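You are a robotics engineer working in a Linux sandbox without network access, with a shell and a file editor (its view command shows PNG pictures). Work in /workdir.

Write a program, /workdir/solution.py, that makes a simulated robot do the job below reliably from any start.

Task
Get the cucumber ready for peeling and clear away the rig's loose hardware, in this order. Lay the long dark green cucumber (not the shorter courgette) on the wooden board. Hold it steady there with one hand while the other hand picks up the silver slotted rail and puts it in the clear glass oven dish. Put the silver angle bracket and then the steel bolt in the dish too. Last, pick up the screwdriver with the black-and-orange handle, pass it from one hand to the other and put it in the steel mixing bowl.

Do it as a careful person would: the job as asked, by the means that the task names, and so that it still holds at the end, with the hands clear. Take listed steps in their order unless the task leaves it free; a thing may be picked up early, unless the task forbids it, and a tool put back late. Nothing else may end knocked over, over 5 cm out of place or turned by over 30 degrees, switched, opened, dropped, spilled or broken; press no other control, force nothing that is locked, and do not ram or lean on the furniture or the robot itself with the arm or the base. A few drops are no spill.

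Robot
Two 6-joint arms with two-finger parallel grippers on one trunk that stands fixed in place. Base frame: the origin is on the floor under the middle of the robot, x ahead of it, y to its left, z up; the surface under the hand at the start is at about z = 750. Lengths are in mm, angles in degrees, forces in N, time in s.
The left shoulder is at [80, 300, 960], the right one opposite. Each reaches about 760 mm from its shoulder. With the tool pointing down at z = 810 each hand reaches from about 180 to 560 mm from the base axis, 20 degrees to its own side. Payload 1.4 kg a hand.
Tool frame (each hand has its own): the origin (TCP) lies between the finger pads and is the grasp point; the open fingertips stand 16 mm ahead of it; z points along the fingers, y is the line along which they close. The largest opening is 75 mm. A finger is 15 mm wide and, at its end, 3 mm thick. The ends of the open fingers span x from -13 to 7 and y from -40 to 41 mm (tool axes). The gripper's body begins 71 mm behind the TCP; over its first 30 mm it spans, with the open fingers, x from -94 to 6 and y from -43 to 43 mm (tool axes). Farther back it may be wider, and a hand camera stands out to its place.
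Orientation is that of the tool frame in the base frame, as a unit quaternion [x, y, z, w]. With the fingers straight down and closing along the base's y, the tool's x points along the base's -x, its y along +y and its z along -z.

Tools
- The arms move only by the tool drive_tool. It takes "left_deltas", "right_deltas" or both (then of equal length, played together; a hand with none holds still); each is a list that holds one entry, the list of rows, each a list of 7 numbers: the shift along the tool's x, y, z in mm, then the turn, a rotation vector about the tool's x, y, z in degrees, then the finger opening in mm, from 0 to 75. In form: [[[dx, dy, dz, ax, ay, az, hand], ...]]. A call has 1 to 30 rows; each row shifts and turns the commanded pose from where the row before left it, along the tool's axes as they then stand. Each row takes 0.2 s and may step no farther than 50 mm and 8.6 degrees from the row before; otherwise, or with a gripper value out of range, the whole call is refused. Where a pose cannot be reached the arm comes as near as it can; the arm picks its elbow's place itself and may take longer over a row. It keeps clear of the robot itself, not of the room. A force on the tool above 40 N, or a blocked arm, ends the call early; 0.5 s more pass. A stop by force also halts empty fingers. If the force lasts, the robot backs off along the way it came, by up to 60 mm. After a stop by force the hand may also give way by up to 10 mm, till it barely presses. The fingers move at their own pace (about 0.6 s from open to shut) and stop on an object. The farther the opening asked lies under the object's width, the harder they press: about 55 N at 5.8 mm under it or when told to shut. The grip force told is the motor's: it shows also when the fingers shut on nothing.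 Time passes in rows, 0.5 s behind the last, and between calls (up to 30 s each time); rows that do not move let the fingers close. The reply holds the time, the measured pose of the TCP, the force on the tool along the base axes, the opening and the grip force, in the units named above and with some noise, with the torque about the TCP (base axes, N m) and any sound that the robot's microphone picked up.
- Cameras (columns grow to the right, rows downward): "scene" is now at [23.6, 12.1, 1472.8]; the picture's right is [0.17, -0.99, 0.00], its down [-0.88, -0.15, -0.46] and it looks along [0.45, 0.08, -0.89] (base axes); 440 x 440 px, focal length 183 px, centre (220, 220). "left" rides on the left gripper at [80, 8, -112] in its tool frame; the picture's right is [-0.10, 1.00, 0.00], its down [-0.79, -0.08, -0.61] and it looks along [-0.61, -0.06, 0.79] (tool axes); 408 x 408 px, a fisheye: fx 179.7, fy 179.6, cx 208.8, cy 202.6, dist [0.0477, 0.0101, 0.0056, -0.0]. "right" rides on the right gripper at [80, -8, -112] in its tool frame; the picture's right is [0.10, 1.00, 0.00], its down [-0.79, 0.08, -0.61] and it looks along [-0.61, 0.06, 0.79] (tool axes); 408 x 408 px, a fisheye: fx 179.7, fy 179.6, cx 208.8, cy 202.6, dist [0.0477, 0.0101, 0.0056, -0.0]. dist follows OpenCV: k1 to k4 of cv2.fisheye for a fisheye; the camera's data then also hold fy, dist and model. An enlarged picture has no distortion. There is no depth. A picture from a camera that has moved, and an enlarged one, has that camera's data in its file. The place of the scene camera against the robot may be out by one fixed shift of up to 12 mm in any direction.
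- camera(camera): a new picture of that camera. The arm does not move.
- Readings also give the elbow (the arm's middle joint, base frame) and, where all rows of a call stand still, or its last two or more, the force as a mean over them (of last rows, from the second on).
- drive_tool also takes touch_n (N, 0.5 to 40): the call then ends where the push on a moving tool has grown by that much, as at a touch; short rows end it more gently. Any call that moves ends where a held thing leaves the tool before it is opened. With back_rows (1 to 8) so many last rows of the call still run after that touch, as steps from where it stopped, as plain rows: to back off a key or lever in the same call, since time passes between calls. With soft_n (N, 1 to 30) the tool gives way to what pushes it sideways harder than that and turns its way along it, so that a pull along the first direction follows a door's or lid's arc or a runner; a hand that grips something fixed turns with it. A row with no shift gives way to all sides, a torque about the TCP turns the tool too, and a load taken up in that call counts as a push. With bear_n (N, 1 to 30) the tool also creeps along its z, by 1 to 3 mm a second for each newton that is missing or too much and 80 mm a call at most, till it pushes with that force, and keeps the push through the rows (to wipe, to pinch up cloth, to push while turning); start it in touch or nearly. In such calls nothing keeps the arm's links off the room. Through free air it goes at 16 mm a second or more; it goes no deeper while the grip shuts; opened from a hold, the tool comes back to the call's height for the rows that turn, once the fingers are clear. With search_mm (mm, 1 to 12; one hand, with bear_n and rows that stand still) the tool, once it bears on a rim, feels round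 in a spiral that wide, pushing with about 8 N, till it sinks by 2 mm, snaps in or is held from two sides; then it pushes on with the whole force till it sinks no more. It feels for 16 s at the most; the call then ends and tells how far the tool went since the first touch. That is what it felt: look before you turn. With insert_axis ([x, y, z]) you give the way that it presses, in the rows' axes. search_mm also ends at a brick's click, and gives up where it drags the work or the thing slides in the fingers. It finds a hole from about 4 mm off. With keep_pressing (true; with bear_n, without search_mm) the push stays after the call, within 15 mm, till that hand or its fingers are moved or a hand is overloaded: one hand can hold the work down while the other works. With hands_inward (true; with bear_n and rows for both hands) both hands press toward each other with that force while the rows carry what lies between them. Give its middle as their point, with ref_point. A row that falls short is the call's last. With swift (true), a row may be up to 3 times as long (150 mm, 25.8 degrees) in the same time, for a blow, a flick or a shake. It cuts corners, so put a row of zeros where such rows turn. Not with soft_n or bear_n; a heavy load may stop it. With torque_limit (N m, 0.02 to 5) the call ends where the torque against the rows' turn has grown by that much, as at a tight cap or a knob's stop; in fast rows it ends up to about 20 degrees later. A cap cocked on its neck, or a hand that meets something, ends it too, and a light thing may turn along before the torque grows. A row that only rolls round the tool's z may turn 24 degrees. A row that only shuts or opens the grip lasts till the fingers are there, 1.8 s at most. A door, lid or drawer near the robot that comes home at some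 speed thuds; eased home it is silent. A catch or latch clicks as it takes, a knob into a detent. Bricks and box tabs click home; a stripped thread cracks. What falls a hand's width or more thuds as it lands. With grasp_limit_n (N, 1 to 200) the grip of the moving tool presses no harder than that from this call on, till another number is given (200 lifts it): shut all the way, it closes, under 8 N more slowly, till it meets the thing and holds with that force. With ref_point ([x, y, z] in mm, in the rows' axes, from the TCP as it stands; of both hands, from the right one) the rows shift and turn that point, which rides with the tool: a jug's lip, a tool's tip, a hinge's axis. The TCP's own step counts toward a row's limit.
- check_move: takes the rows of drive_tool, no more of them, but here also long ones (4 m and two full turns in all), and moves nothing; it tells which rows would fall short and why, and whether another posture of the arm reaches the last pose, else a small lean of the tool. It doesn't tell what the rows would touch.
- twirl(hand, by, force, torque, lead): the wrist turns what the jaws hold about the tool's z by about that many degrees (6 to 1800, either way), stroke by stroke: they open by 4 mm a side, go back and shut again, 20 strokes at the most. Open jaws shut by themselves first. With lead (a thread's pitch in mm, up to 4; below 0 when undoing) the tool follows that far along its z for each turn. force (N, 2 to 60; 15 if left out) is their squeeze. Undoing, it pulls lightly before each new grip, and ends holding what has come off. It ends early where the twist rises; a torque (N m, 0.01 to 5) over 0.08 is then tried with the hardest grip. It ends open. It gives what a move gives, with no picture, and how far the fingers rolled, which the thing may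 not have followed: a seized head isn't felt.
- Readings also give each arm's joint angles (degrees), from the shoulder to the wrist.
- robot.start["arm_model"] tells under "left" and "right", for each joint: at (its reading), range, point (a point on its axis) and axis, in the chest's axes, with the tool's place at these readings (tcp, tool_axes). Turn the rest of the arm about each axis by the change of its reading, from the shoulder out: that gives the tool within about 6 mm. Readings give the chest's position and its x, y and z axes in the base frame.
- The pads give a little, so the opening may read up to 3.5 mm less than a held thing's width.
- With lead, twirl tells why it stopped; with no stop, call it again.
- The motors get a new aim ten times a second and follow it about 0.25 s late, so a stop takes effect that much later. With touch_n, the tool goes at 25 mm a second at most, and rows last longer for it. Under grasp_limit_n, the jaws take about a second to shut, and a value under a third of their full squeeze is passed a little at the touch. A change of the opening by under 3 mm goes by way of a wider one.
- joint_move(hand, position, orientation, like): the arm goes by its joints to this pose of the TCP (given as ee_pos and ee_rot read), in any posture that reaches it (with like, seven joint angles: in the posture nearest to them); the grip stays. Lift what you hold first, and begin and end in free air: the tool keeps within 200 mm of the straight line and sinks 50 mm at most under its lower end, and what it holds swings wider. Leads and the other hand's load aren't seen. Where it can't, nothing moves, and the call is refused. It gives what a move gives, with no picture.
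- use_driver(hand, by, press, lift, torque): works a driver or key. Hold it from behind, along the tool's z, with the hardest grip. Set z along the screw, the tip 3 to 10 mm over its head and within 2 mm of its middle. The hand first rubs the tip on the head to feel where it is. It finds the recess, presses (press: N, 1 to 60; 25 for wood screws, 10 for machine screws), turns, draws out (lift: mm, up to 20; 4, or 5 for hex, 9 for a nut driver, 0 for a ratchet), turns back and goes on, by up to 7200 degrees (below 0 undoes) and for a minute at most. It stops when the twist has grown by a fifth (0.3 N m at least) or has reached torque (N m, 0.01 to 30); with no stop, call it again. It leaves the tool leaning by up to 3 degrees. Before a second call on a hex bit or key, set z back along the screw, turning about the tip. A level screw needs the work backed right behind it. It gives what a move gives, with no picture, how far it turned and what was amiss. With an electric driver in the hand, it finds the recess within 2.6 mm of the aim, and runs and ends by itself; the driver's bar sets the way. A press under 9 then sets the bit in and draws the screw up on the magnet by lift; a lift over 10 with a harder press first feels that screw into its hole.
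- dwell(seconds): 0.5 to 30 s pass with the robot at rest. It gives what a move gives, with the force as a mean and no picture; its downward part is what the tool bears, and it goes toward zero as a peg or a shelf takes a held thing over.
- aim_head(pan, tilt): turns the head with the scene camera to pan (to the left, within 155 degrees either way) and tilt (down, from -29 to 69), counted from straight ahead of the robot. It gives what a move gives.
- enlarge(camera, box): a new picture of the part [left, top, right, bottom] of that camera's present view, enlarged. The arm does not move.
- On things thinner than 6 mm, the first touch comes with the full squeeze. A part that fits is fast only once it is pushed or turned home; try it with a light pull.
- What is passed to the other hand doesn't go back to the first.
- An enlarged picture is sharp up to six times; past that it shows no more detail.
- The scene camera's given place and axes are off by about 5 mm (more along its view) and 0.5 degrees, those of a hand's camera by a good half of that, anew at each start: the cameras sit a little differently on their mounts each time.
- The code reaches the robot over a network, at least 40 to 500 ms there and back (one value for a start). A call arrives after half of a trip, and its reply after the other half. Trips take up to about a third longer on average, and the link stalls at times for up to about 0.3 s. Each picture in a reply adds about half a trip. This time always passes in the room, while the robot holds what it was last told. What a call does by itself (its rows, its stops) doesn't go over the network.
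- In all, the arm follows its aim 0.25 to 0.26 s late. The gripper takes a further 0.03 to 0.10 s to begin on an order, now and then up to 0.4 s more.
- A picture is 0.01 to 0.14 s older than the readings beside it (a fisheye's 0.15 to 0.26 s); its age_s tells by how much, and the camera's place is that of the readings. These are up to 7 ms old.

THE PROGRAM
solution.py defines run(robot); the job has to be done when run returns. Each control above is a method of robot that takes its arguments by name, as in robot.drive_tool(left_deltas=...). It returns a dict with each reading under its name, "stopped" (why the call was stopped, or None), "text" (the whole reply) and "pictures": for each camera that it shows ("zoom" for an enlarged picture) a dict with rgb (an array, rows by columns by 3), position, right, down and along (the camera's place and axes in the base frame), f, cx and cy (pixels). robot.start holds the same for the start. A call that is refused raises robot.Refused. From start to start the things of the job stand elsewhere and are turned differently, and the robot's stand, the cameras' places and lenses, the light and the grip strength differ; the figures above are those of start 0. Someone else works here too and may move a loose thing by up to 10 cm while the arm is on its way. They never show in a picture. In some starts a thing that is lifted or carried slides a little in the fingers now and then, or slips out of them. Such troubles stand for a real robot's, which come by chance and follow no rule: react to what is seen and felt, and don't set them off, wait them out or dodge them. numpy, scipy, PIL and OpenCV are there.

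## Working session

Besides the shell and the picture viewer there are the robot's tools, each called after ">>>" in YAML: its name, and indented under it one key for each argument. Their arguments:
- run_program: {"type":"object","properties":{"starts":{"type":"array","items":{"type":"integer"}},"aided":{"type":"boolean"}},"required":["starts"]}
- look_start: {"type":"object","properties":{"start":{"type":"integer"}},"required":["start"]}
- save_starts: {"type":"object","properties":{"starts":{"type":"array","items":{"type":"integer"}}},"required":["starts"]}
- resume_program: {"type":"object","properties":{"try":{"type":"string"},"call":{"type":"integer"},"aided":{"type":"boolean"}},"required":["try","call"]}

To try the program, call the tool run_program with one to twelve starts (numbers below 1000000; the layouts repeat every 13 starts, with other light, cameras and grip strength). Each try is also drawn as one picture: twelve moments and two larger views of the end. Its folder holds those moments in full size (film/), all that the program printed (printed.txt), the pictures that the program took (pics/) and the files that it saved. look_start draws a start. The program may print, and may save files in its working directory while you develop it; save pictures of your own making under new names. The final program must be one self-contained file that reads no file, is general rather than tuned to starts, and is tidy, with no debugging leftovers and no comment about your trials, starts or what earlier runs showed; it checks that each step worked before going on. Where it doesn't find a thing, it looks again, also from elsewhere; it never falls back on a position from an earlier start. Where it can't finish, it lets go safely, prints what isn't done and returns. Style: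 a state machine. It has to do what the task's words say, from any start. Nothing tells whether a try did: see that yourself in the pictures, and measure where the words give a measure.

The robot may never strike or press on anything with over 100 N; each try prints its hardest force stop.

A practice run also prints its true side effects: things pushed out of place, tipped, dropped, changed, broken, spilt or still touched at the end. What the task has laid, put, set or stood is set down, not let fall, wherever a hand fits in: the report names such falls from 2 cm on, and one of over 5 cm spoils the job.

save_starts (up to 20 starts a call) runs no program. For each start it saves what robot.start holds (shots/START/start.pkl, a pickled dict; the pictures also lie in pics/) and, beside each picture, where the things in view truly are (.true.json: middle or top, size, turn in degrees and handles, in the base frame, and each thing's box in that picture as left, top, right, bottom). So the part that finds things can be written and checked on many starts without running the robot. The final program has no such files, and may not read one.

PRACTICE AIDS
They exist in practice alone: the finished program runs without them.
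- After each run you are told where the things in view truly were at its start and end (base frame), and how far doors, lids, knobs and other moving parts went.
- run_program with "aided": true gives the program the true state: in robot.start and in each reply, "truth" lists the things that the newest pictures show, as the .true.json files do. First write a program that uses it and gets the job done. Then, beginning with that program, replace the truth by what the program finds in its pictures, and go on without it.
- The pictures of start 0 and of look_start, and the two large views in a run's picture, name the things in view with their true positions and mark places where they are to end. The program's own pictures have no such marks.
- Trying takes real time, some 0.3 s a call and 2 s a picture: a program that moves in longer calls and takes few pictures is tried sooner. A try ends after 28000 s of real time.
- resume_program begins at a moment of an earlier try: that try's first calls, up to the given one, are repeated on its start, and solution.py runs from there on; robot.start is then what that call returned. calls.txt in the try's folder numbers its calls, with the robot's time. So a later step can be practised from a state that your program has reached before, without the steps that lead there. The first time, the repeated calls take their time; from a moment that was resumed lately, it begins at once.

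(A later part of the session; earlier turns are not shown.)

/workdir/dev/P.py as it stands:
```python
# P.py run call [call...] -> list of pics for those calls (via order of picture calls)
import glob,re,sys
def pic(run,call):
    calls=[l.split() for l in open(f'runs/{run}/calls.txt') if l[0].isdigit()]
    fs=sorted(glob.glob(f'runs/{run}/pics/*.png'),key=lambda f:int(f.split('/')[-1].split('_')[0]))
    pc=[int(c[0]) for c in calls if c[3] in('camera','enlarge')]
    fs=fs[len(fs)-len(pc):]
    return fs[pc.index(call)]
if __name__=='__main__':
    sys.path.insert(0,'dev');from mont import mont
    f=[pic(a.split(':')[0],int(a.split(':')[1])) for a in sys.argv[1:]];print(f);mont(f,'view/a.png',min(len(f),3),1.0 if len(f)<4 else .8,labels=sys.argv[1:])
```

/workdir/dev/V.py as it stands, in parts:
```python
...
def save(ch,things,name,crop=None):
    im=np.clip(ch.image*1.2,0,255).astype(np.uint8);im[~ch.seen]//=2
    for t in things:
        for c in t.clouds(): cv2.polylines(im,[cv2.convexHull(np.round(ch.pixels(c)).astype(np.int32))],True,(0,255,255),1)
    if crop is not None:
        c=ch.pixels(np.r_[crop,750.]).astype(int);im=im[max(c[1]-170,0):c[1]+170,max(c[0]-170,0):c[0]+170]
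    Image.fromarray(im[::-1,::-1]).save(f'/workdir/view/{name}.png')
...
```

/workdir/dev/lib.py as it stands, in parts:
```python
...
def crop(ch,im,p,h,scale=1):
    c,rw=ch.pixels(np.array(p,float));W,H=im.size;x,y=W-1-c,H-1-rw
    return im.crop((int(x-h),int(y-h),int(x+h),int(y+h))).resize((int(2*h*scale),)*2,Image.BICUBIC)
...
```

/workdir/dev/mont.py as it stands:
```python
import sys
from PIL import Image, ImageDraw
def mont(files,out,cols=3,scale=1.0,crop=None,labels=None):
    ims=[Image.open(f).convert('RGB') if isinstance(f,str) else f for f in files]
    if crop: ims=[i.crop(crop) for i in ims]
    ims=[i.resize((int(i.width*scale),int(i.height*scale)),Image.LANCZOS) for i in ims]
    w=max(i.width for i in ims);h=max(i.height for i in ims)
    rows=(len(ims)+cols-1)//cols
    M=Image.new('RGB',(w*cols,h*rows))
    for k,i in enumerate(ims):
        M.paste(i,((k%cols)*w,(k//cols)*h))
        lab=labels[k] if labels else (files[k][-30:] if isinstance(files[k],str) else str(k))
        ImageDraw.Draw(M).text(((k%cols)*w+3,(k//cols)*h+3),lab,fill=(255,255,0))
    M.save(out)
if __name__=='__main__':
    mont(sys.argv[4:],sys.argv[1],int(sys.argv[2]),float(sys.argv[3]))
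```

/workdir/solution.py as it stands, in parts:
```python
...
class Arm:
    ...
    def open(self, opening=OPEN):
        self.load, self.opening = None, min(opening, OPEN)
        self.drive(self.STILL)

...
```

>>> run_program:
  starts: [101,102,103,104,105,106,107,108,109,110,111,112]

```text
start 101: the program ran to its end; ended at 343 s after 252 calls; force stops 0; side effects: none; picture: runs/025_start101/film.png
truly, at the start (base frame, mm): cucumber middle [331.0, 386.0, 774.0], turned 126.0 degrees; board top [361.0, 86.0, 772.0], turned 4.0 degrees; slotted rail middle [431.0, -172.0, 760.0], turned 90.0 degrees; oven dish middle [658.0, -120.0, 780.0], turned 97.0 degrees; angle bracket middle [430.0, -203.0, 770.0], turned 90.0 degrees; bolt middle [461.0, -103.0, 759.0], turned 158.0 degrees; cross screwdriver middle [433.0, -269.0, 765.0], turned 8.0 degrees; steel mixing bowl middle [660.0, 250.0, 800.0], turned 90.0 degrees; bottle gourd middle [332.0, -452.0, 794.0], turned 151.0 degrees; wooden board middle [361.0, 86.0, 761.0], turned 4.0 degrees; courgette middle [700.0, 445.0, 776.0], turned 178.0 degrees; produce tray middle [690.0, 485.0, 759.0], turned -179.0 degrees; aubergine middle [690.0, 525.0, 794.0], turned -177.0 degrees; sizing gauge middle [300.0, 680.0, 868.0], turned 90.0 degrees; gauge plunger middle [300.0, 680.0, 1057.0], slid to -0.0 (shut 0.0, open 123.0)
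truly, at the end (base frame, mm): cucumber middle [362.0, 87.0, 796.0], turned -176.0 degrees; board top [361.0, 86.0, 772.0], turned 4.0 degrees; slotted rail middle [689.0, -124.0, 766.0], turned -165.0 degrees; oven dish middle [658.0, -120.0, 780.0], turned 97.0 degrees; angle bracket middle [636.0, -167.0, 776.0], turned 96.0 degrees; cross screwdriver middle [672.0, 285.0, 813.0], turned 67.0 degrees; steel mixing bowl middle [660.0, 250.0, 800.0], turned 91.0 degrees; bottle gourd middle [332.0, -452.0, 794.0], turned 151.0 degrees; wooden board middle [361.0, 86.0, 761.0], turned 4.0 degrees; sizing gauge middle [300.0, 680.0, 868.0], turned 90.0 degrees
truly, parts that move: gauge plunger slides from 0 (shut) to 123 (open) mm: -0 at the start, -0 to -0 on the way, -0 at the end
The job is done.

start 102: the program ran to its end; ended at 429 s after 279 calls; force stops 0; side effects: none; picture: runs/025_start102/film.png
truly, at the start (base frame, mm): cucumber middle [346.0, 302.0, 774.0], turned 97.0 degrees; board top [420.0, -30.0, 772.0], turned 180.0 degrees; slotted rail middle [431.0, -272.0, 760.0], turned 90.0 degrees; oven dish middle [630.0, -300.0, 780.0], turned 90.0 degrees; angle bracket middle [430.0, -303.0, 770.0], turned 90.0 degrees; bolt middle [381.0, -190.0, 759.0], turned -23.0 degrees; cross screwdriver middle [423.0, -368.0, 765.0], turned -179.0 degrees; steel mixing bowl middle [660.0, 150.0, 800.0], turned 90.0 degrees; bottle gourd middle [332.0, -552.0, 794.0], turned 151.0 degrees; wooden board middle [420.0, -30.0, 761.0], turned 180.0 degrees; sizing gauge middle [300.0, 580.0, 868.0], turned 90.0 degrees; produce tray middle [690.0, 385.0, 759.0], turned -179.0 degrees; courgette middle [700.0, 345.0, 776.0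], turned 178.0 degrees; aubergine middle [690.0, 425.0, 794.0], turned -177.0 degrees
truly, at the end (base frame, mm): cucumber middle [415.0, -29.0, 796.0], turned 0.0 degrees; board top [420.0, -30.0, 772.0], turned 180.0 degrees; slotted rail middle [661.0, -299.0, 766.0], turned 158.0 degrees; oven dish middle [630.0, -300.0, 780.0], turned 90.0 degrees; angle bracket middle [619.0, -259.0, 776.0], turned 135.0 degrees; cross screwdriver middle [666.0, 101.0, 816.0], turned -106.0 degrees; steel mixing bowl middle [659.0, 150.0, 800.0], turned 92.0 degrees; bottle gourd middle [332.0, -552.0, 794.0], turned 151.0 degrees; gauge plunger middle [300.0, 580.0, 1057.0], slid to -0.0 (shut 0.0, open 123.0); sizing gauge middle [300.0, 580.0, 868.0], turned 90.0 degrees; wooden board middle [420.0, -30.0, 761.0], turned 180.0 degrees; produce tray middle [690.0, 385.0, 759.0], turned -179.0 degrees
truly, parts that move: gauge plunger slides from 0 (shut) to 123 (open) mm: -0 at the start, -0 to -0 on the way, -0 at the end
Setback: no clear way for the right arm.
The job is done.

start 103: the program ran to its end; ended at 454 s after 265 calls; force stops 0; side effects: none; picture: runs/025_start103/film.png
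truly, at the start (base frame, mm): cucumber middle [401.0, 317.0, 774.0], turned -102.0 degrees; board top [420.0, 20.0, 772.0], turned 180.0 degrees; slotted rail middle [431.0, -222.0, 760.0], turned 90.0 degrees; oven dish middle [630.0, -250.0, 780.0], turned 90.0 degrees; angle bracket middle [430.0, -253.0, 770.0], turned 90.0 degrees; bolt middle [297.0, -162.0, 759.0], turned 70.0 degrees; cross screwdriver middle [400.0, -330.0, 765.0], turned -180.0 degrees; steel mixing bowl middle [660.0, 200.0, 800.0], turned 90.0 degrees; bottle gourd middle [332.0, -502.0, 794.0], turned 151.0 degrees; wooden board middle [420.0, 20.0, 761.0], turned 180.0 degrees; produce tray middle [690.0, 435.0, 759.0], turned -179.0 degrees; courgette middle [700.0, 395.0, 776.0], turned 178.0 degrees; sizing gauge middle [300.0, 630.0, 868.0], turned 90.0 degrees; aubergine middle [690.0, 475.0, 794.0], turned -177.0 degrees; gauge plunger middle [300.0, 630.0, 1057.0], slid to -0.0 (shut 0.0, open 123.0)
truly, at the end (base frame, mm): cucumber middle [423.0, 22.0, 796.0], turned 180.0 degrees; board top [420.0, 20.0, 772.0], turned 180.0 degrees; slotted rail middle [641.0, -226.0, 766.0], turned 159.0 degrees; oven dish middle [630.0, -250.0, 780.0], turned 90.0 degrees; angle bracket middle [580.0, -240.0, 776.0], turned 0.0 degrees; cross screwdriver middle [672.0, 246.0, 816.0], turned 102.0 degrees; steel mixing bowl middle [659.0, 200.0, 800.0], turned 89.0 degrees; bottle gourd middle [332.0, -502.0, 794.0], turned 151.0 degrees; gauge plunger middle [300.0, 630.0, 1057.0], slid to -0.0 (shut 0.0, open 123.0); sizing gauge middle [300.0, 630.0, 868.0], turned 90.0 degrees; wooden board middle [420.0, 20.0, 761.0], turned 180.0 degrees; produce tray middle [690.0, 435.0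, 759.0], turned -179.0 degrees
truly, parts that move: gauge plunger slides from 0 (shut) to 123 (open) mm: -0 at the start, -0 to -0 on the way, -0 at the end; gauge power key slides from 0 (shut) to 2 (open) mm: -0 at the start, -0 to -0 on the way, -0 at the end
The job is done.

start 104: the program ran to its end; ended at 463 s after 300 calls; force stops 0; side effects: none; picture: runs/025_start104/film.png
truly, at the start (base frame, mm): cucumber middle [330.0, 365.0, 774.0], turned 39.0 degrees; board top [470.0, 20.0, 772.0], turned 180.0 degrees; slotted rail middle [481.0, -222.0, 760.0], turned 90.0 degrees; oven dish middle [680.0, -266.0, 780.0], turned 96.0 degrees; angle bracket middle [480.0, -253.0, 770.0], turned 90.0 degrees; bolt middle [341.0, -147.0, 759.0], turned -145.0 degrees; cross screwdriver middle [450.0, -330.0, 765.0], turned -180.0 degrees; steel mixing bowl middle [710.0, 200.0, 800.0], turned 90.0 degrees; bottle gourd middle [382.0, -502.0, 794.0], turned 151.0 degrees; wooden board middle [470.0, 20.0, 761.0], turned 180.0 degrees; sizing gauge middle [350.0, 630.0, 868.0], turned 90.0 degrees; gauge plunger middle [350.0, 630.0, 1057.0], slid to -0.0 (shut 0.0, open 123.0); produce tray middle [740.0, 435.0, 759.0], turned -179.0 degrees; courgette middle [750.0, 395.0, 776.0], turned 178.0 degrees; aubergine middle [740.0, 475.0, 794.0], turned -177.0 degrees
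truly, at the end (base frame, mm): cucumber middle [464.0, 19.0, 796.0], turned -1.0 degrees; board top [470.0, 20.0, 772.0], turned 180.0 degrees; slotted rail middle [713.0, -274.0, 766.0], turned 22.0 degrees; oven dish middle [680.0, -266.0, 780.0], turned 96.0 degrees; angle bracket middle [657.0, -303.0, 776.0], turned 95.0 degrees; cross screwdriver middle [736.0, 174.0, 813.0], turned -44.0 degrees; steel mixing bowl middle [710.0, 200.0, 800.0], turned 90.0 degrees; bottle gourd middle [382.0, -502.0, 794.0], turned 151.0 degrees; gauge plunger middle [350.0, 630.0, 1057.0], slid to -0.0 (shut 0.0, open 123.0); sizing gauge middle [350.0, 630.0, 868.0], turned 90.0 degrees; wooden board middle [470.0, 20.0, 761.0], turned 180.0 degrees
truly, parts that move: gauge plunger slides from 0 (shut) to 123 (open) mm: -0 at the start, -0 to -0 on the way, -0 at the end
The job is done.

start 105: the program ran to its end; ended at 457 s after 307 calls; force stops 0; side effects: none; picture: runs/025_start105/film.png
truly, at the start (base frame, mm): cucumber middle [264.0, 309.0, 774.0], turned 98.0 degrees; board top [420.0, 20.0, 772.0], turned 180.0 degrees; slotted rail middle [353.0, -141.0, 760.0], turned 86.0 degrees; oven dish middle [630.0, -250.0, 780.0], turned 90.0 degrees; angle bracket middle [307.0, -214.0, 770.0], turned -3.0 degrees; bolt middle [497.0, -152.0, 759.0], turned 4.0 degrees; cross screwdriver middle [326.0, -327.0, 765.0], turned -171.0 degrees; steel mixing bowl middle [660.0, 200.0, 800.0], turned 90.0 degrees; bottle gourd middle [332.0, -502.0, 794.0], turned 151.0 degrees; wooden board middle [420.0, 20.0, 761.0], turned 180.0 degrees; courgette middle [700.0, 395.0, 776.0], turned 178.0 degrees; produce tray middle [690.0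, 435.0, 759.0], turned -179.0 degrees; sizing gauge middle [300.0, 630.0, 868.0], turned 90.0 degrees; aubergine middle [690.0, 475.0, 794.0], turned -177.0 degrees; gauge plunger middle [300.0, 630.0, 1057.0], slid to -0.0 (shut 0.0, open 123.0)
truly, at the end (base frame, mm): cucumber middle [422.0, 16.0, 796.0], turned 179.0 degrees; board top [420.0, 20.0, 772.0], turned -180.0 degrees; slotted rail middle [638.0, -259.0, 766.0], turned 0.0 degrees; oven dish middle [630.0, -250.0, 780.0], turned 90.0 degrees; angle bracket middle [607.0, -289.0, 776.0], turned -1.0 degrees; cross screwdriver middle [685.0, 250.0, 819.0], turned 93.0 degrees; steel mixing bowl middle [661.0, 199.0, 800.0], turned 91.0 degrees; bottle gourd middle [332.0, -502.0, 794.0], turned 151.0 degrees; sizing gauge middle [300.0, 630.0, 868.0], turned 90.0 degrees; wooden board middle [420.0, 20.0, 761.0], turned -180.0 degrees; produce tray middle [690.0, 435.0, 759.0], turned -179.0 degrees; courgette middle [700.0, 395.0, 776.0], turned 178.0 degrees
truly, parts that move: gauge plunger slides from 0 (shut) to 123 (open) mm: -0 at the start, -0 to -0 on the way, -0 at the end
Setback: something is in the way of the bracket.
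Setback: the screwdriver slipped out of the right hand.
The job is done.

start 106: the program ran to its end; ended at 379 s after 265 calls; force stops 0; side effects: none; picture: runs/025_start106/film.png
truly, at the start (base frame, mm): cucumber middle [274.0, 394.0, 774.0], turned 123.0 degrees; board top [470.0, 70.0, 772.0], turned 180.0 degrees; slotted rail middle [481.0, -172.0, 760.0], turned 90.0 degrees; oven dish middle [679.0, -318.0, 780.0], turned -96.0 degrees; angle bracket middle [430.0, -107.0, 770.0], turned -45.0 degrees; bolt middle [532.0, -105.0, 759.0], turned 134.0 degrees; cross screwdriver middle [381.0, -275.0, 765.0], turned -5.0 degrees; steel mixing bowl middle [710.0, 250.0, 800.0], turned 90.0 degrees; bottle gourd middle [382.0, -452.0, 794.0], turned 151.0 degrees; wooden board middle [470.0, 70.0, 761.0], turned 180.0 degrees; sizing gauge middle [350.0, 680.0, 868.0], turned 90.0 degrees; courgette middle [750.0, 445.0, 776.0], turned 178.0 degrees; produce tray middle [740.0, 485.0, 759.0], turned -179.0 degrees; gauge plunger middle [350.0, 680.0, 1057.0], slid to -0.0 (shut 0.0, open 123.0); aubergine middle [740.0, 525.0, 794.0], turned -177.0 degrees
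truly, at the end (base frame, mm): cucumber middle [473.0, 69.0, 796.0], turned 180.0 degrees; board top [470.0, 70.0, 772.0], turned 180.0 degrees; slotted rail middle [685.0, -336.0, 766.0], turned 152.0 degrees; oven dish middle [679.0, -318.0, 780.0], turned -96.0 degrees; angle bracket middle [647.0, -311.0, 776.0], turned -21.0 degrees; cross screwdriver middle [735.0, 223.0, 813.0], turned -49.0 degrees; steel mixing bowl middle [710.0, 250.0, 800.0], turned 90.0 degrees; bottle gourd middle [382.0, -452.0, 794.0], turned 151.0 degrees; wooden board middle [470.0, 70.0, 761.0], turned 180.0 degrees; gauge plunger middle [350.0, 680.0, 1057.0], slid to -0.0 (shut 0.0, open 123.0); sizing gauge middle [350.0, 680.0, 868.0], turned 90.0 degrees
truly, parts that move: gauge plunger slides from 0 (shut) to 123 (open) mm: -0 at the start, -0 to -0 on the way, -0 at the end
The job is done.

start 107: the program ran to its end; ended at 471 s after 286 calls; force stops 0; side effects: none; picture: runs/025_start107/film.png
truly, at the start (base frame, mm): cucumber middle [361.0, 343.0, 774.0], turned -34.0 degrees; board top [379.0, 68.0, 772.0], turned -13.0 degrees; slotted rail middle [481.0, -222.0, 760.0], turned 90.0 degrees; oven dish middle [706.0, -195.0, 780.0], turned 92.0 degrees; angle bracket middle [523.0, -269.0, 770.0], turned 85.0 degrees; bolt middle [422.0, -170.0, 759.0], turned -51.0 degrees; cross screwdriver middle [340.0, -312.0, 765.0], turned 163.0 degrees; steel mixing bowl middle [710.0, 200.0, 800.0], turned 90.0 degrees; bottle gourd middle [382.0, -502.0, 794.0], turned 151.0 degrees; wooden board middle [379.0, 68.0, 761.0], turned -13.0 degrees; sizing gauge middle [350.0, 630.0, 868.0], turned 90.0 degrees; gauge plunger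 middle [350.0, 630.0, 1057.0], slid to -0.0 (shut 0.0, open 123.0); produce tray middle [740.0, 435.0, 759.0], turned -179.0 degrees; courgette middle [750.0, 395.0, 776.0], turned 178.0 degrees; aubergine middle [740.0, 475.0, 794.0], turned -177.0 degrees
truly, at the end (base frame, mm): cucumber middle [373.0, 68.0, 796.0], turned -12.0 degrees; board top [379.0, 68.0, 772.0], turned -13.0 degrees; slotted rail middle [732.0, -192.0, 766.0], turned -178.0 degrees; oven dish middle [706.0, -195.0, 780.0], turned 92.0 degrees; angle bracket middle [671.0, -198.0, 776.0], turned 30.0 degrees; cross screwdriver middle [725.0, 249.0, 817.0], turned 101.0 degrees; steel mixing bowl middle [709.0, 200.0, 800.0], turned 88.0 degrees; bottle gourd middle [382.0, -502.0, 794.0], turned 151.0 degrees; wooden board middle [379.0, 68.0, 761.0], turned -13.0 degrees; gauge plunger middle [350.0, 630.0, 1057.0], slid to -0.0 (shut 0.0, open 123.0); sizing gauge middle [350.0, 630.0, 868.0], turned 90.0 degrees
truly, parts that move: gauge plunger slides from 0 (shut) to 123 (open) mm: -0 at the start, -0 to -0 on the way, -0 at the end
The job is done.

start 108: the program ran to its end; ended at 367 s after 262 calls; force stops 0; side effects: none; picture: runs/025_start108/film.png
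truly, at the start (base frame, mm): cucumber middle [264.0, 308.0, 774.0], turned 96.0 degrees; board top [470.0, -30.0, 772.0], turned 180.0 degrees; slotted rail middle [481.0, -272.0, 760.0], turned 90.0 degrees; oven dish middle [680.0, -300.0, 780.0], turned 90.0 degrees; angle bracket middle [480.0, -303.0, 770.0], turned 90.0 degrees; bolt middle [375.0, -209.0, 759.0], turned -132.0 degrees; cross screwdriver middle [371.0, -365.0, 765.0], turned -5.0 degrees; steel mixing bowl middle [710.0, 150.0, 800.0], turned 90.0 degrees; bottle gourd middle [382.0, -552.0, 794.0], turned 151.0 degrees; sizing gauge middle [350.0, 580.0, 868.0], turned 90.0 degrees; wooden board middle [470.0, -30.0, 761.0], turned 180.0 degrees; gauge plunger middle [350.0, 580.0, 1057.0], slid to -0.0 (shut 0.0, open 123.0); produce tray middle [740.0, 385.0, 759.0], turned -179.0 degrees; courgette middle [750.0, 345.0, 776.0], turned 178.0 degrees; aubergine middle [740.0, 425.0, 794.0], turned -177.0 degrees
truly, at the end (base frame, mm): cucumber middle [474.0, -29.0, 796.0], turned -180.0 degrees; board top [470.0, -30.0, 772.0], turned 180.0 degrees; slotted rail middle [716.0, -287.0, 766.0], turned 174.0 degrees; oven dish middle [680.0, -300.0, 780.0], turned 90.0 degrees; angle bracket middle [656.0, -325.0, 776.0], turned 90.0 degrees; cross screwdriver middle [734.0, 173.0, 816.0], turned 18.0 degrees; steel mixing bowl middle [710.0, 150.0, 800.0], turned 90.0 degrees; bottle gourd middle [382.0, -552.0, 794.0], turned 151.0 degrees; gauge plunger middle [350.0, 580.0, 1057.0], slid to -0.0 (shut 0.0, open 123.0); sizing gauge middle [350.0, 580.0, 868.0], turned 90.0 degrees; wooden board middle [470.0, -30.0, 761.0], turned 180.0 degrees
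truly, parts that move: gauge plunger slides from 0 (shut) to 123 (open) mm: -0 at the start, -0 to -0 on the way, -0 at the end
The job is done.

start 109: the program ran to its end; ended at 558 s after 297 calls; force stops 0; side effects: none; picture: runs/025_start109/film.png
truly, at the start (base frame, mm): cucumber middle [338.0, 263.0, 774.0], turned 41.0 degrees; board top [470.0, -30.0, 772.0], turned 180.0 degrees; slotted rail middle [481.0, -272.0, 760.0], turned 90.0 degrees; oven dish middle [664.0, -361.0, 780.0], turned 88.0 degrees; angle bracket middle [500.0, -321.0, 770.0], turned 82.0 degrees; bolt middle [422.0, -216.0, 759.0], turned -15.0 degrees; cross screwdriver middle [450.0, -380.0, 765.0], turned -180.0 degrees; steel mixing bowl middle [710.0, 150.0, 800.0], turned 90.0 degrees; bottle gourd middle [382.0, -552.0, 794.0], turned 151.0 degrees; sizing gauge middle [350.0, 580.0, 868.0], turned 90.0 degrees; wooden board middle [470.0, -30.0, 761.0], turned 180.0 degrees; produce tray middle [740.0, 385.0, 759.0], turned -179.0 degrees; courgette middle [750.0, 345.0, 776.0], turned 178.0 degrees; aubergine middle [740.0, 425.0, 794.0], turned -177.0 degrees
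truly, at the end (base frame, mm): cucumber middle [469.0, -29.0, 796.0], turned 0.0 degrees; board top [470.0, -30.0, 772.0], turned 180.0 degrees; slotted rail middle [682.0, -370.0, 766.0], turned 15.0 degrees; oven dish middle [664.0, -361.0, 780.0], turned 88.0 degrees; angle bracket middle [631.0, -404.0, 776.0], turned 25.0 degrees; bolt middle [708.0, -301.0, 763.0], turned -79.0 degrees; cross screwdriver middle [713.0, 112.0, 813.0], turned -73.0 degrees; steel mixing bowl middle [710.0, 150.0, 800.0], turned 90.0 degrees; bottle gourd middle [382.0, -552.0, 794.0], turned 151.0 degrees; gauge plunger middle [350.0, 580.0, 1057.0], slid to -0.0 (shut 0.0, open 123.0); sizing gauge middle [350.0, 580.0, 868.0], turned 90.0 degrees; wooden board middle [470.0, -30.0, 761.0], turned 180.0 degrees
truly, parts that move: gauge plunger slides from 0 (shut) to 123 (open) mm: -0 at the start, -0 to -0 on the way, -0 at the end
The job is done.

start 110: the program ran to its end; ended at 383 s after 261 calls; force stops 0; side effects: none; picture: runs/025_start110/film.png
truly, at the start (base frame, mm): cucumber middle [302.0, 461.0, 774.0], turned -2.0 degrees; board top [307.0, 70.0, 772.0], turned 104.0 degrees; slotted rail middle [431.0, -172.0, 760.0], turned 90.0 degrees; oven dish middle [637.0, -224.0, 780.0], turned 81.0 degrees; angle bracket middle [430.0, -203.0, 770.0], turned 90.0 degrees; bolt middle [306.0, -169.0, 759.0], turned -154.0 degrees; cross screwdriver middle [406.0, -280.0, 765.0], turned 168.0 degrees; steel mixing bowl middle [660.0, 250.0, 800.0], turned 90.0 degrees; bottle gourd middle [332.0, -452.0, 794.0], turned 151.0 degrees; wooden board middle [307.0, 70.0, 761.0], turned 104.0 degrees; courgette middle [700.0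, 445.0, 776.0], turned 178.0 degrees; produce tray middle [690.0, 485.0, 759.0], turned -179.0 degrees; aubergine middle [690.0, 525.0, 794.0], turned -177.0 degrees; sizing gauge middle [300.0, 680.0, 868.0], turned 90.0 degrees; gauge plunger middle [300.0, 680.0, 1057.0], slid to -0.0 (shut 0.0, open 123.0)
truly, at the end (base frame, mm): cucumber middle [304.0, 70.0, 796.0], turned -77.0 degrees; board top [307.0, 70.0, 772.0], turned 104.0 degrees; slotted rail middle [659.0, -216.0, 766.0], turned 150.0 degrees; oven dish middle [637.0, -224.0, 780.0], turned 81.0 degrees; angle bracket middle [613.0, -195.0, 776.0], turned -4.0 degrees; bolt middle [675.0, -290.0, 765.0], turned -85.0 degrees; cross screwdriver middle [663.0, 293.0, 814.0], turned 109.0 degrees; steel mixing bowl middle [660.0, 249.0, 800.0], turned 91.0 degrees; bottle gourd middle [332.0, -452.0, 794.0], turned 151.0 degrees; wooden board middle [307.0, 70.0, 761.0], turned 104.0 degrees; sizing gauge middle [300.0, 680.0, 868.0], turned 90.0 degrees
truly, parts that move: gauge plunger slides from 0 (shut) to 123 (open) mm: -0 at the start, -0 to -0 on the way, -0 at the end
The job is done.

start 111: the program ran to its end; ended at 451 s after 274 calls; force stops 0; side effects: none; picture: runs/025_start111/film.png
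truly, at the start (base frame, mm): cucumber middle [298.0, 344.0, 774.0], turned 125.0 degrees; board top [324.0, 35.0, 772.0], turned -174.0 degrees; slotted rail middle [431.0, -222.0, 760.0], turned 90.0 degrees; oven dish middle [653.0, -283.0, 780.0], turned -87.0 degrees; angle bracket middle [430.0, -253.0, 770.0], turned 90.0 degrees; bolt middle [415.0, -150.0, 759.0], turned 6.0 degrees; cross screwdriver middle [400.0, -330.0, 765.0], turned -180.0 degrees; steel mixing bowl middle [660.0, 200.0, 800.0], turned 90.0 degrees; bottle gourd middle [332.0, -502.0, 794.0], turned 151.0 degrees; wooden board middle [324.0, 35.0, 761.0], turned -174.0 degrees; produce tray middle [690.0, 435.0, 759.0], turned -179.0 degrees; courgette middle [700.0, 395.0, 776.0], turned 178.0 degrees; sizing gauge middle [300.0, 630.0, 868.0], turned 90.0 degrees; aubergine middle [690.0, 475.0, 794.0], turned -177.0 degrees; gauge plunger middle [300.0, 630.0, 1057.0], slid to -0.0 (shut 0.0, open 123.0)
truly, at the end (base frame, mm): cucumber middle [340.0, 39.0, 796.0], turned -174.0 degrees; board top [324.0, 35.0, 772.0], turned -174.0 degrees; slotted rail middle [658.0, -289.0, 766.0], turned -175.0 degrees; oven dish middle [653.0, -283.0, 780.0], turned -87.0 degrees; angle bracket middle [611.0, -281.0, 776.0], turned 1.0 degrees; cross screwdriver middle [669.0, 246.0, 816.0], turned 104.0 degrees; steel mixing bowl middle [660.0, 200.0, 800.0], turned 90.0 degrees; bottle gourd middle [332.0, -502.0, 794.0], turned 151.0 degrees; gauge plunger middle [300.0, 630.0, 1057.0], slid to -0.0 (shut 0.0, open 123.0); sizing gauge middle [300.0, 630.0, 868.0], turned 90.0 degrees; wooden board middle [324.0, 35.0, 761.0], turned -174.0 degrees
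truly, parts that move: gauge plunger slides from 0 (shut) to 123 (open) mm: -0 at the start, -0 to -0 on the way, -0 at the end
The job is done.

start 112: the program ran to its end; ended at 415 s after 260 calls; force stops 0; side effects: none; picture: runs/025_start112/film.png
truly, at the start (base frame, mm): cucumber middle [263.0, 300.0, 774.0], turned -62.0 degrees; board top [344.0, -35.0, 772.0], turned -179.0 degrees; slotted rail middle [431.0, -272.0, 760.0], turned 90.0 degrees; oven dish middle [642.0, -325.0, 780.0], turned -84.0 degrees; angle bracket middle [416.0, -328.0, 770.0], turned 87.0 degrees; bolt middle [309.0, -200.0, 759.0], turned -154.0 degrees; cross screwdriver middle [339.0, -393.0, 765.0], turned 7.0 degrees; steel mixing bowl middle [660.0, 150.0, 800.0], turned 90.0 degrees; bottle gourd middle [332.0, -552.0, 794.0], turned 151.0 degrees; wooden board middle [344.0, -35.0, 761.0], turned -179.0 degrees; sizing gauge middle [300.0, 580.0, 868.0], turned 90.0 degrees; produce tray middle [690.0, 385.0, 759.0], turned -179.0 degrees; courgette middle [700.0, 345.0, 776.0], turned 178.0 degrees; aubergine middle [690.0, 425.0, 794.0], turned -177.0 degrees
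truly, at the end (base frame, mm): cucumber middle [340.0, -36.0, 796.0], turned 0.0 degrees; board top [344.0, -35.0, 772.0], turned -179.0 degrees; slotted rail middle [639.0, -334.0, 766.0], turned -178.0 degrees; oven dish middle [642.0, -325.0, 780.0], turned -84.0 degrees; angle bracket middle [588.0, -287.0, 776.0], turned 5.0 degrees; cross screwdriver middle [692.0, 187.0, 815.0], turned 73.0 degrees; steel mixing bowl middle [660.0, 150.0, 800.0], turned 90.0 degrees; bottle gourd middle [332.0, -552.0, 794.0], turned 151.0 degrees; gauge plunger middle [300.0, 580.0, 1057.0], slid to -0.0 (shut 0.0, open 123.0); sizing gauge middle [300.0, 580.0, 868.0], turned 90.0 degrees; wooden board middle [344.0, -35.0, 761.0], turned -179.0 degrees; produce tray middle [690.0, 385.0, 759.0], turned -179.0 degrees
truly, parts that move: gauge plunger slides from 0 (shut) to 123 (open) mm: -0 at the start, -0 to -0 on the way, -0 at the end
The job is done.
```

```bash
cd /workdir; cmp solution.py dev/final_v3.py; python dev/endview.py 025 101:658:-120 102:630:-300 103:630:-250 104:680:-266 105:630:-250 106:679:-318 107:706:-195 108:680:-300 109:664:-361 110:637:-224 111:653:-283 112:642:-325 && python - <<'E'
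import glob,sys,re
sys.path.insert(0,'dev')
from mont import mont
from PIL import Image
i=Image.open('view/end.png');i.resize((i.width*2//3,i.height*2//3),Image.LANCZOS).save('view/end.png')
fs=[];lab=[]
for st in range(101,113):
    f=sorted(glob.glob(f'runs/025_start{st}/film/*.png'))
    for k in (6,10,11):
        im=Image.open(f[k]).convert('RGB'); w,h=im.size
        fs.append(im.crop((int(w*.19),int(h*.22),int(w*.81),int(h*.7))).resize((250,195))); lab.append(f"{st} {f[k].split('_')[-1][:-4]}")
mont(fs,'view/a1.png',6,1.0,labels=lab)
for st in (102,104,105):
    calls=[l.split() for l in open(f'runs/025_start{st}/calls.txt') if l[0].isdigit()]
    s=''.join({'drive_tool':'d','camera':'C','enlarge':'e'}.get(c[3],'?') for c in calls)
    print(st,' '.join(f"{m.start()+1}{'O' if len(m.group())>5 else m.group()}" for m in re.finditer('Ce*',s)))
E
```

```text
102 2Ce 13O 20C 23Ce 33Ce 39Ce 54Ce 58Ce 68Ce 72Ce 88C 91Ce 95Ce 108Ce 113Ce 127Ce 134Ce 145Ce 151Ce 164Ce 168Ce 172Ce 185Ce 190Ce 206Ce 211Ce 223Ce 232Ce 235C 252Ce 273O
104 2Ce 13O 20C 22O 31C 32O 41Ce 53Ce 59Ce 74Ce 78Ce 90Ce 95C 98Ce 108Ce 113Ce 129Ce 136Ce 147Ce 152Ce 167Ce 171Ce 184Ce 188Ce 192Ce 204Ce 211Ce 225Ce 231Ce 244Ce 252Ce 255C 274Ce 294O
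105 2Ce 13O 20C 23Ce 33Ce 38Ce 55Ce 59Ce 72Ce 77C 80Ce 93Ce 99Ce 115Ce 123Ce 127Ce 139Ce 144Ce 157Ce 171Ce 176Ce 191Ce 196Ce 210Ce 216Ce 227Ce 235O 244Ce 254Ce 260Ce 263C 281Ce 301O
```

View /workdir/view/end.png

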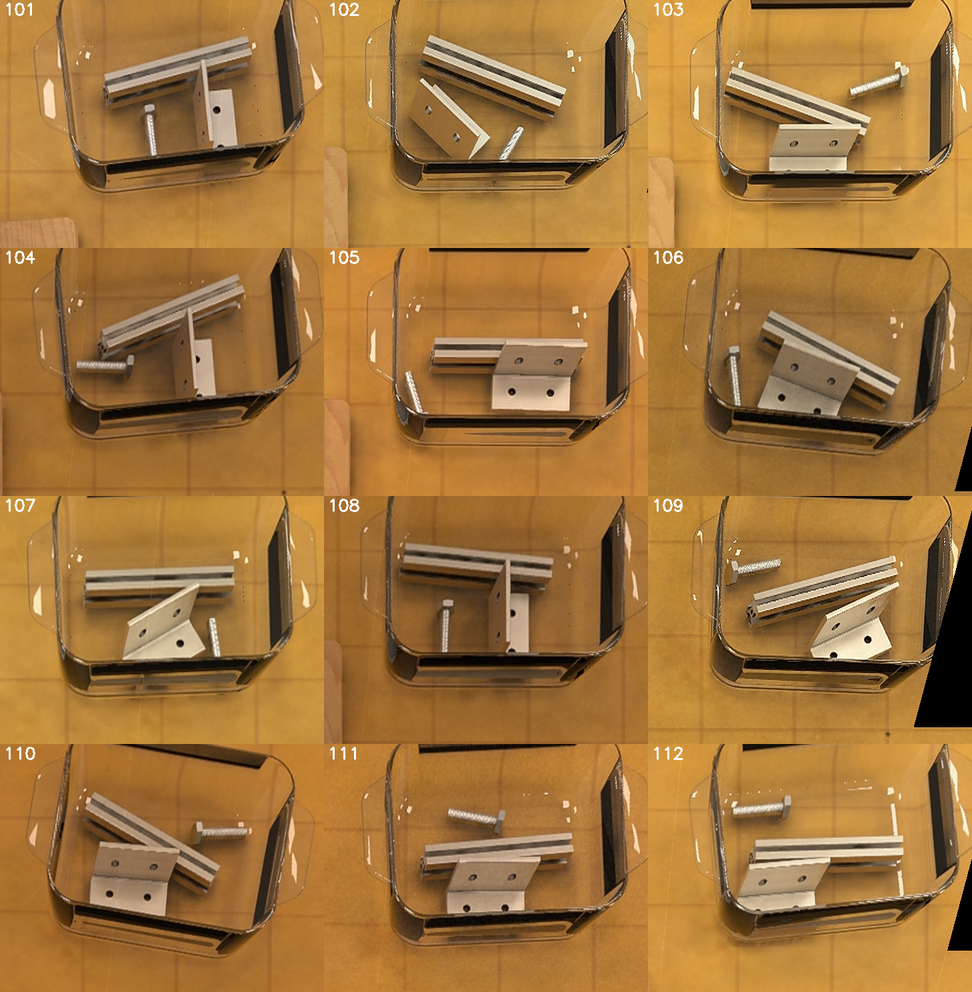

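View /workdir/view/a1.png

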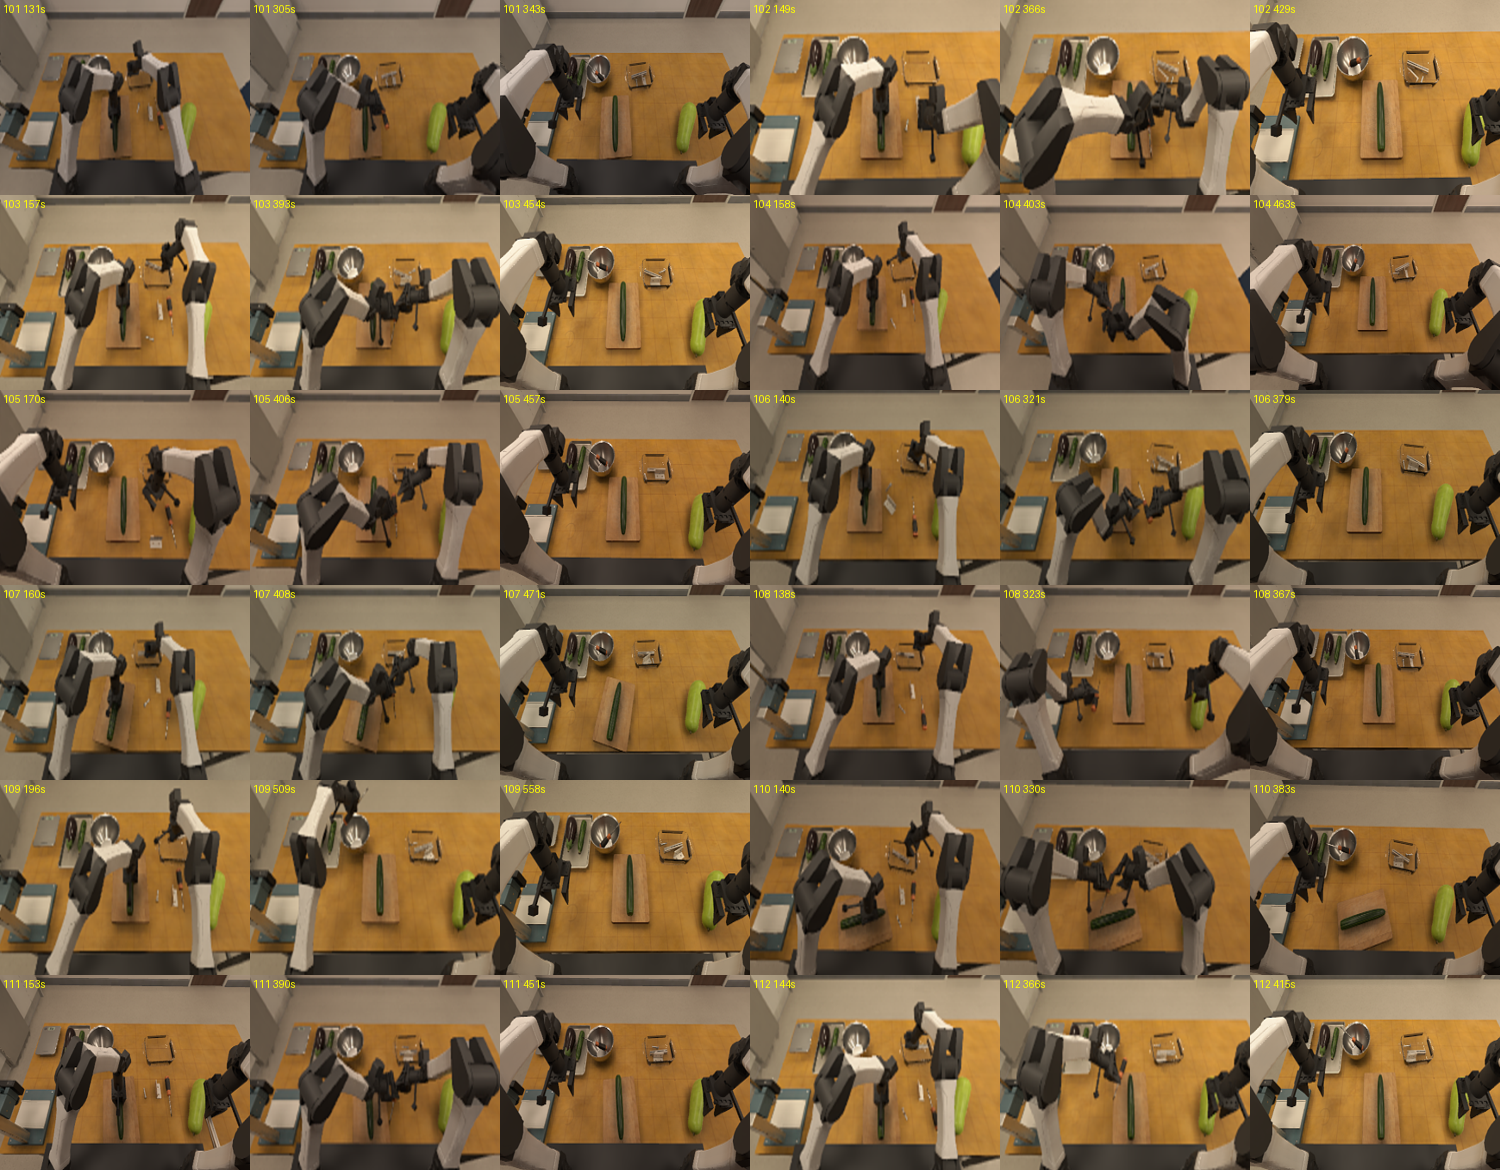

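```bash
cd /workdir && cmp solution.py runs/025_start112/solution.py && echo same && grep -c -i -E "truth|pickle|_LOG|imwrite" solution.py; python - <<'E'
import sys,glob
sys.path.insert(0,'dev')
from P import pic
from mont import mont
from PIL import Image
f=sorted(glob.glob('runs/025_start105/film/*.png'))
ims=[Image.open(x).convert('RGB').resize((440,440)) for x in (f[4],f[5],pic('025_start105',100),pic('025_start105',236),pic('025_start105',245),pic('025_start105',261))]
mont(ims,'view/a.png',3,0.9,labels=[f[4][-9:],f[5][-9:],'call 100','call 236','call 245','call 261'])
E
```

```text
same
0
```

View /workdir/view/a.png

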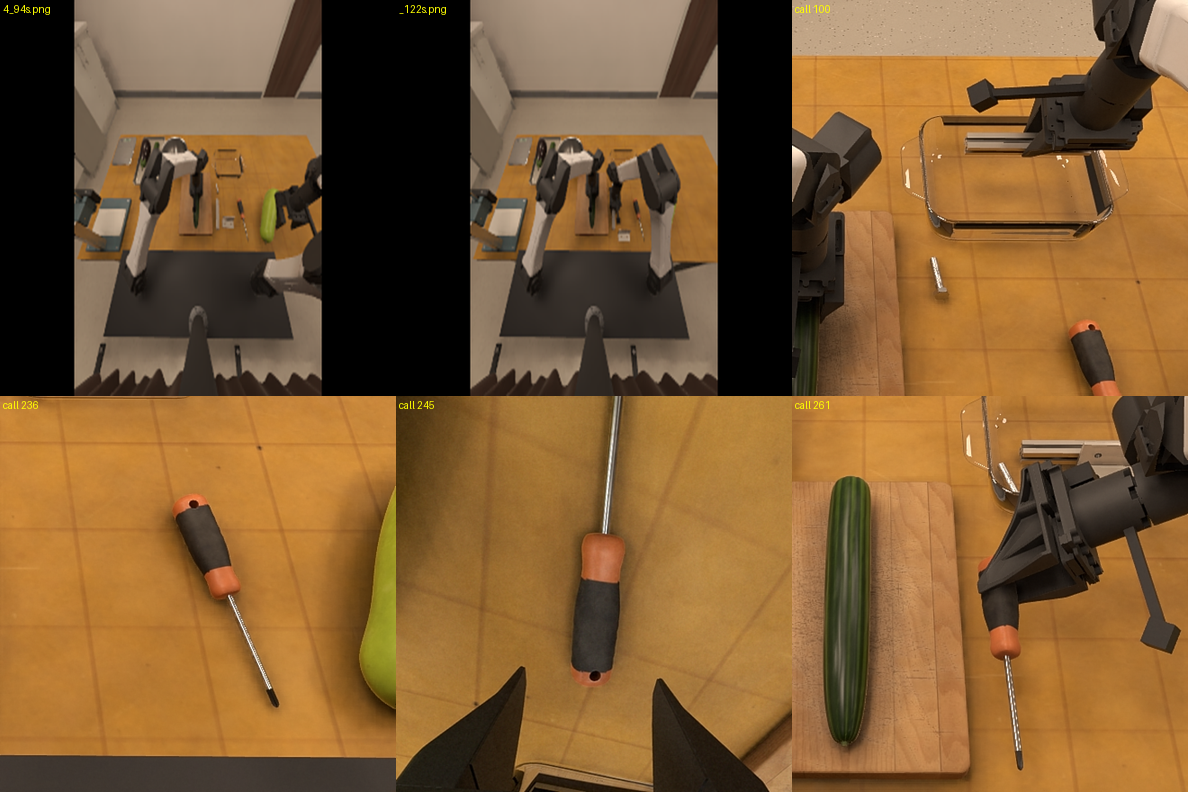

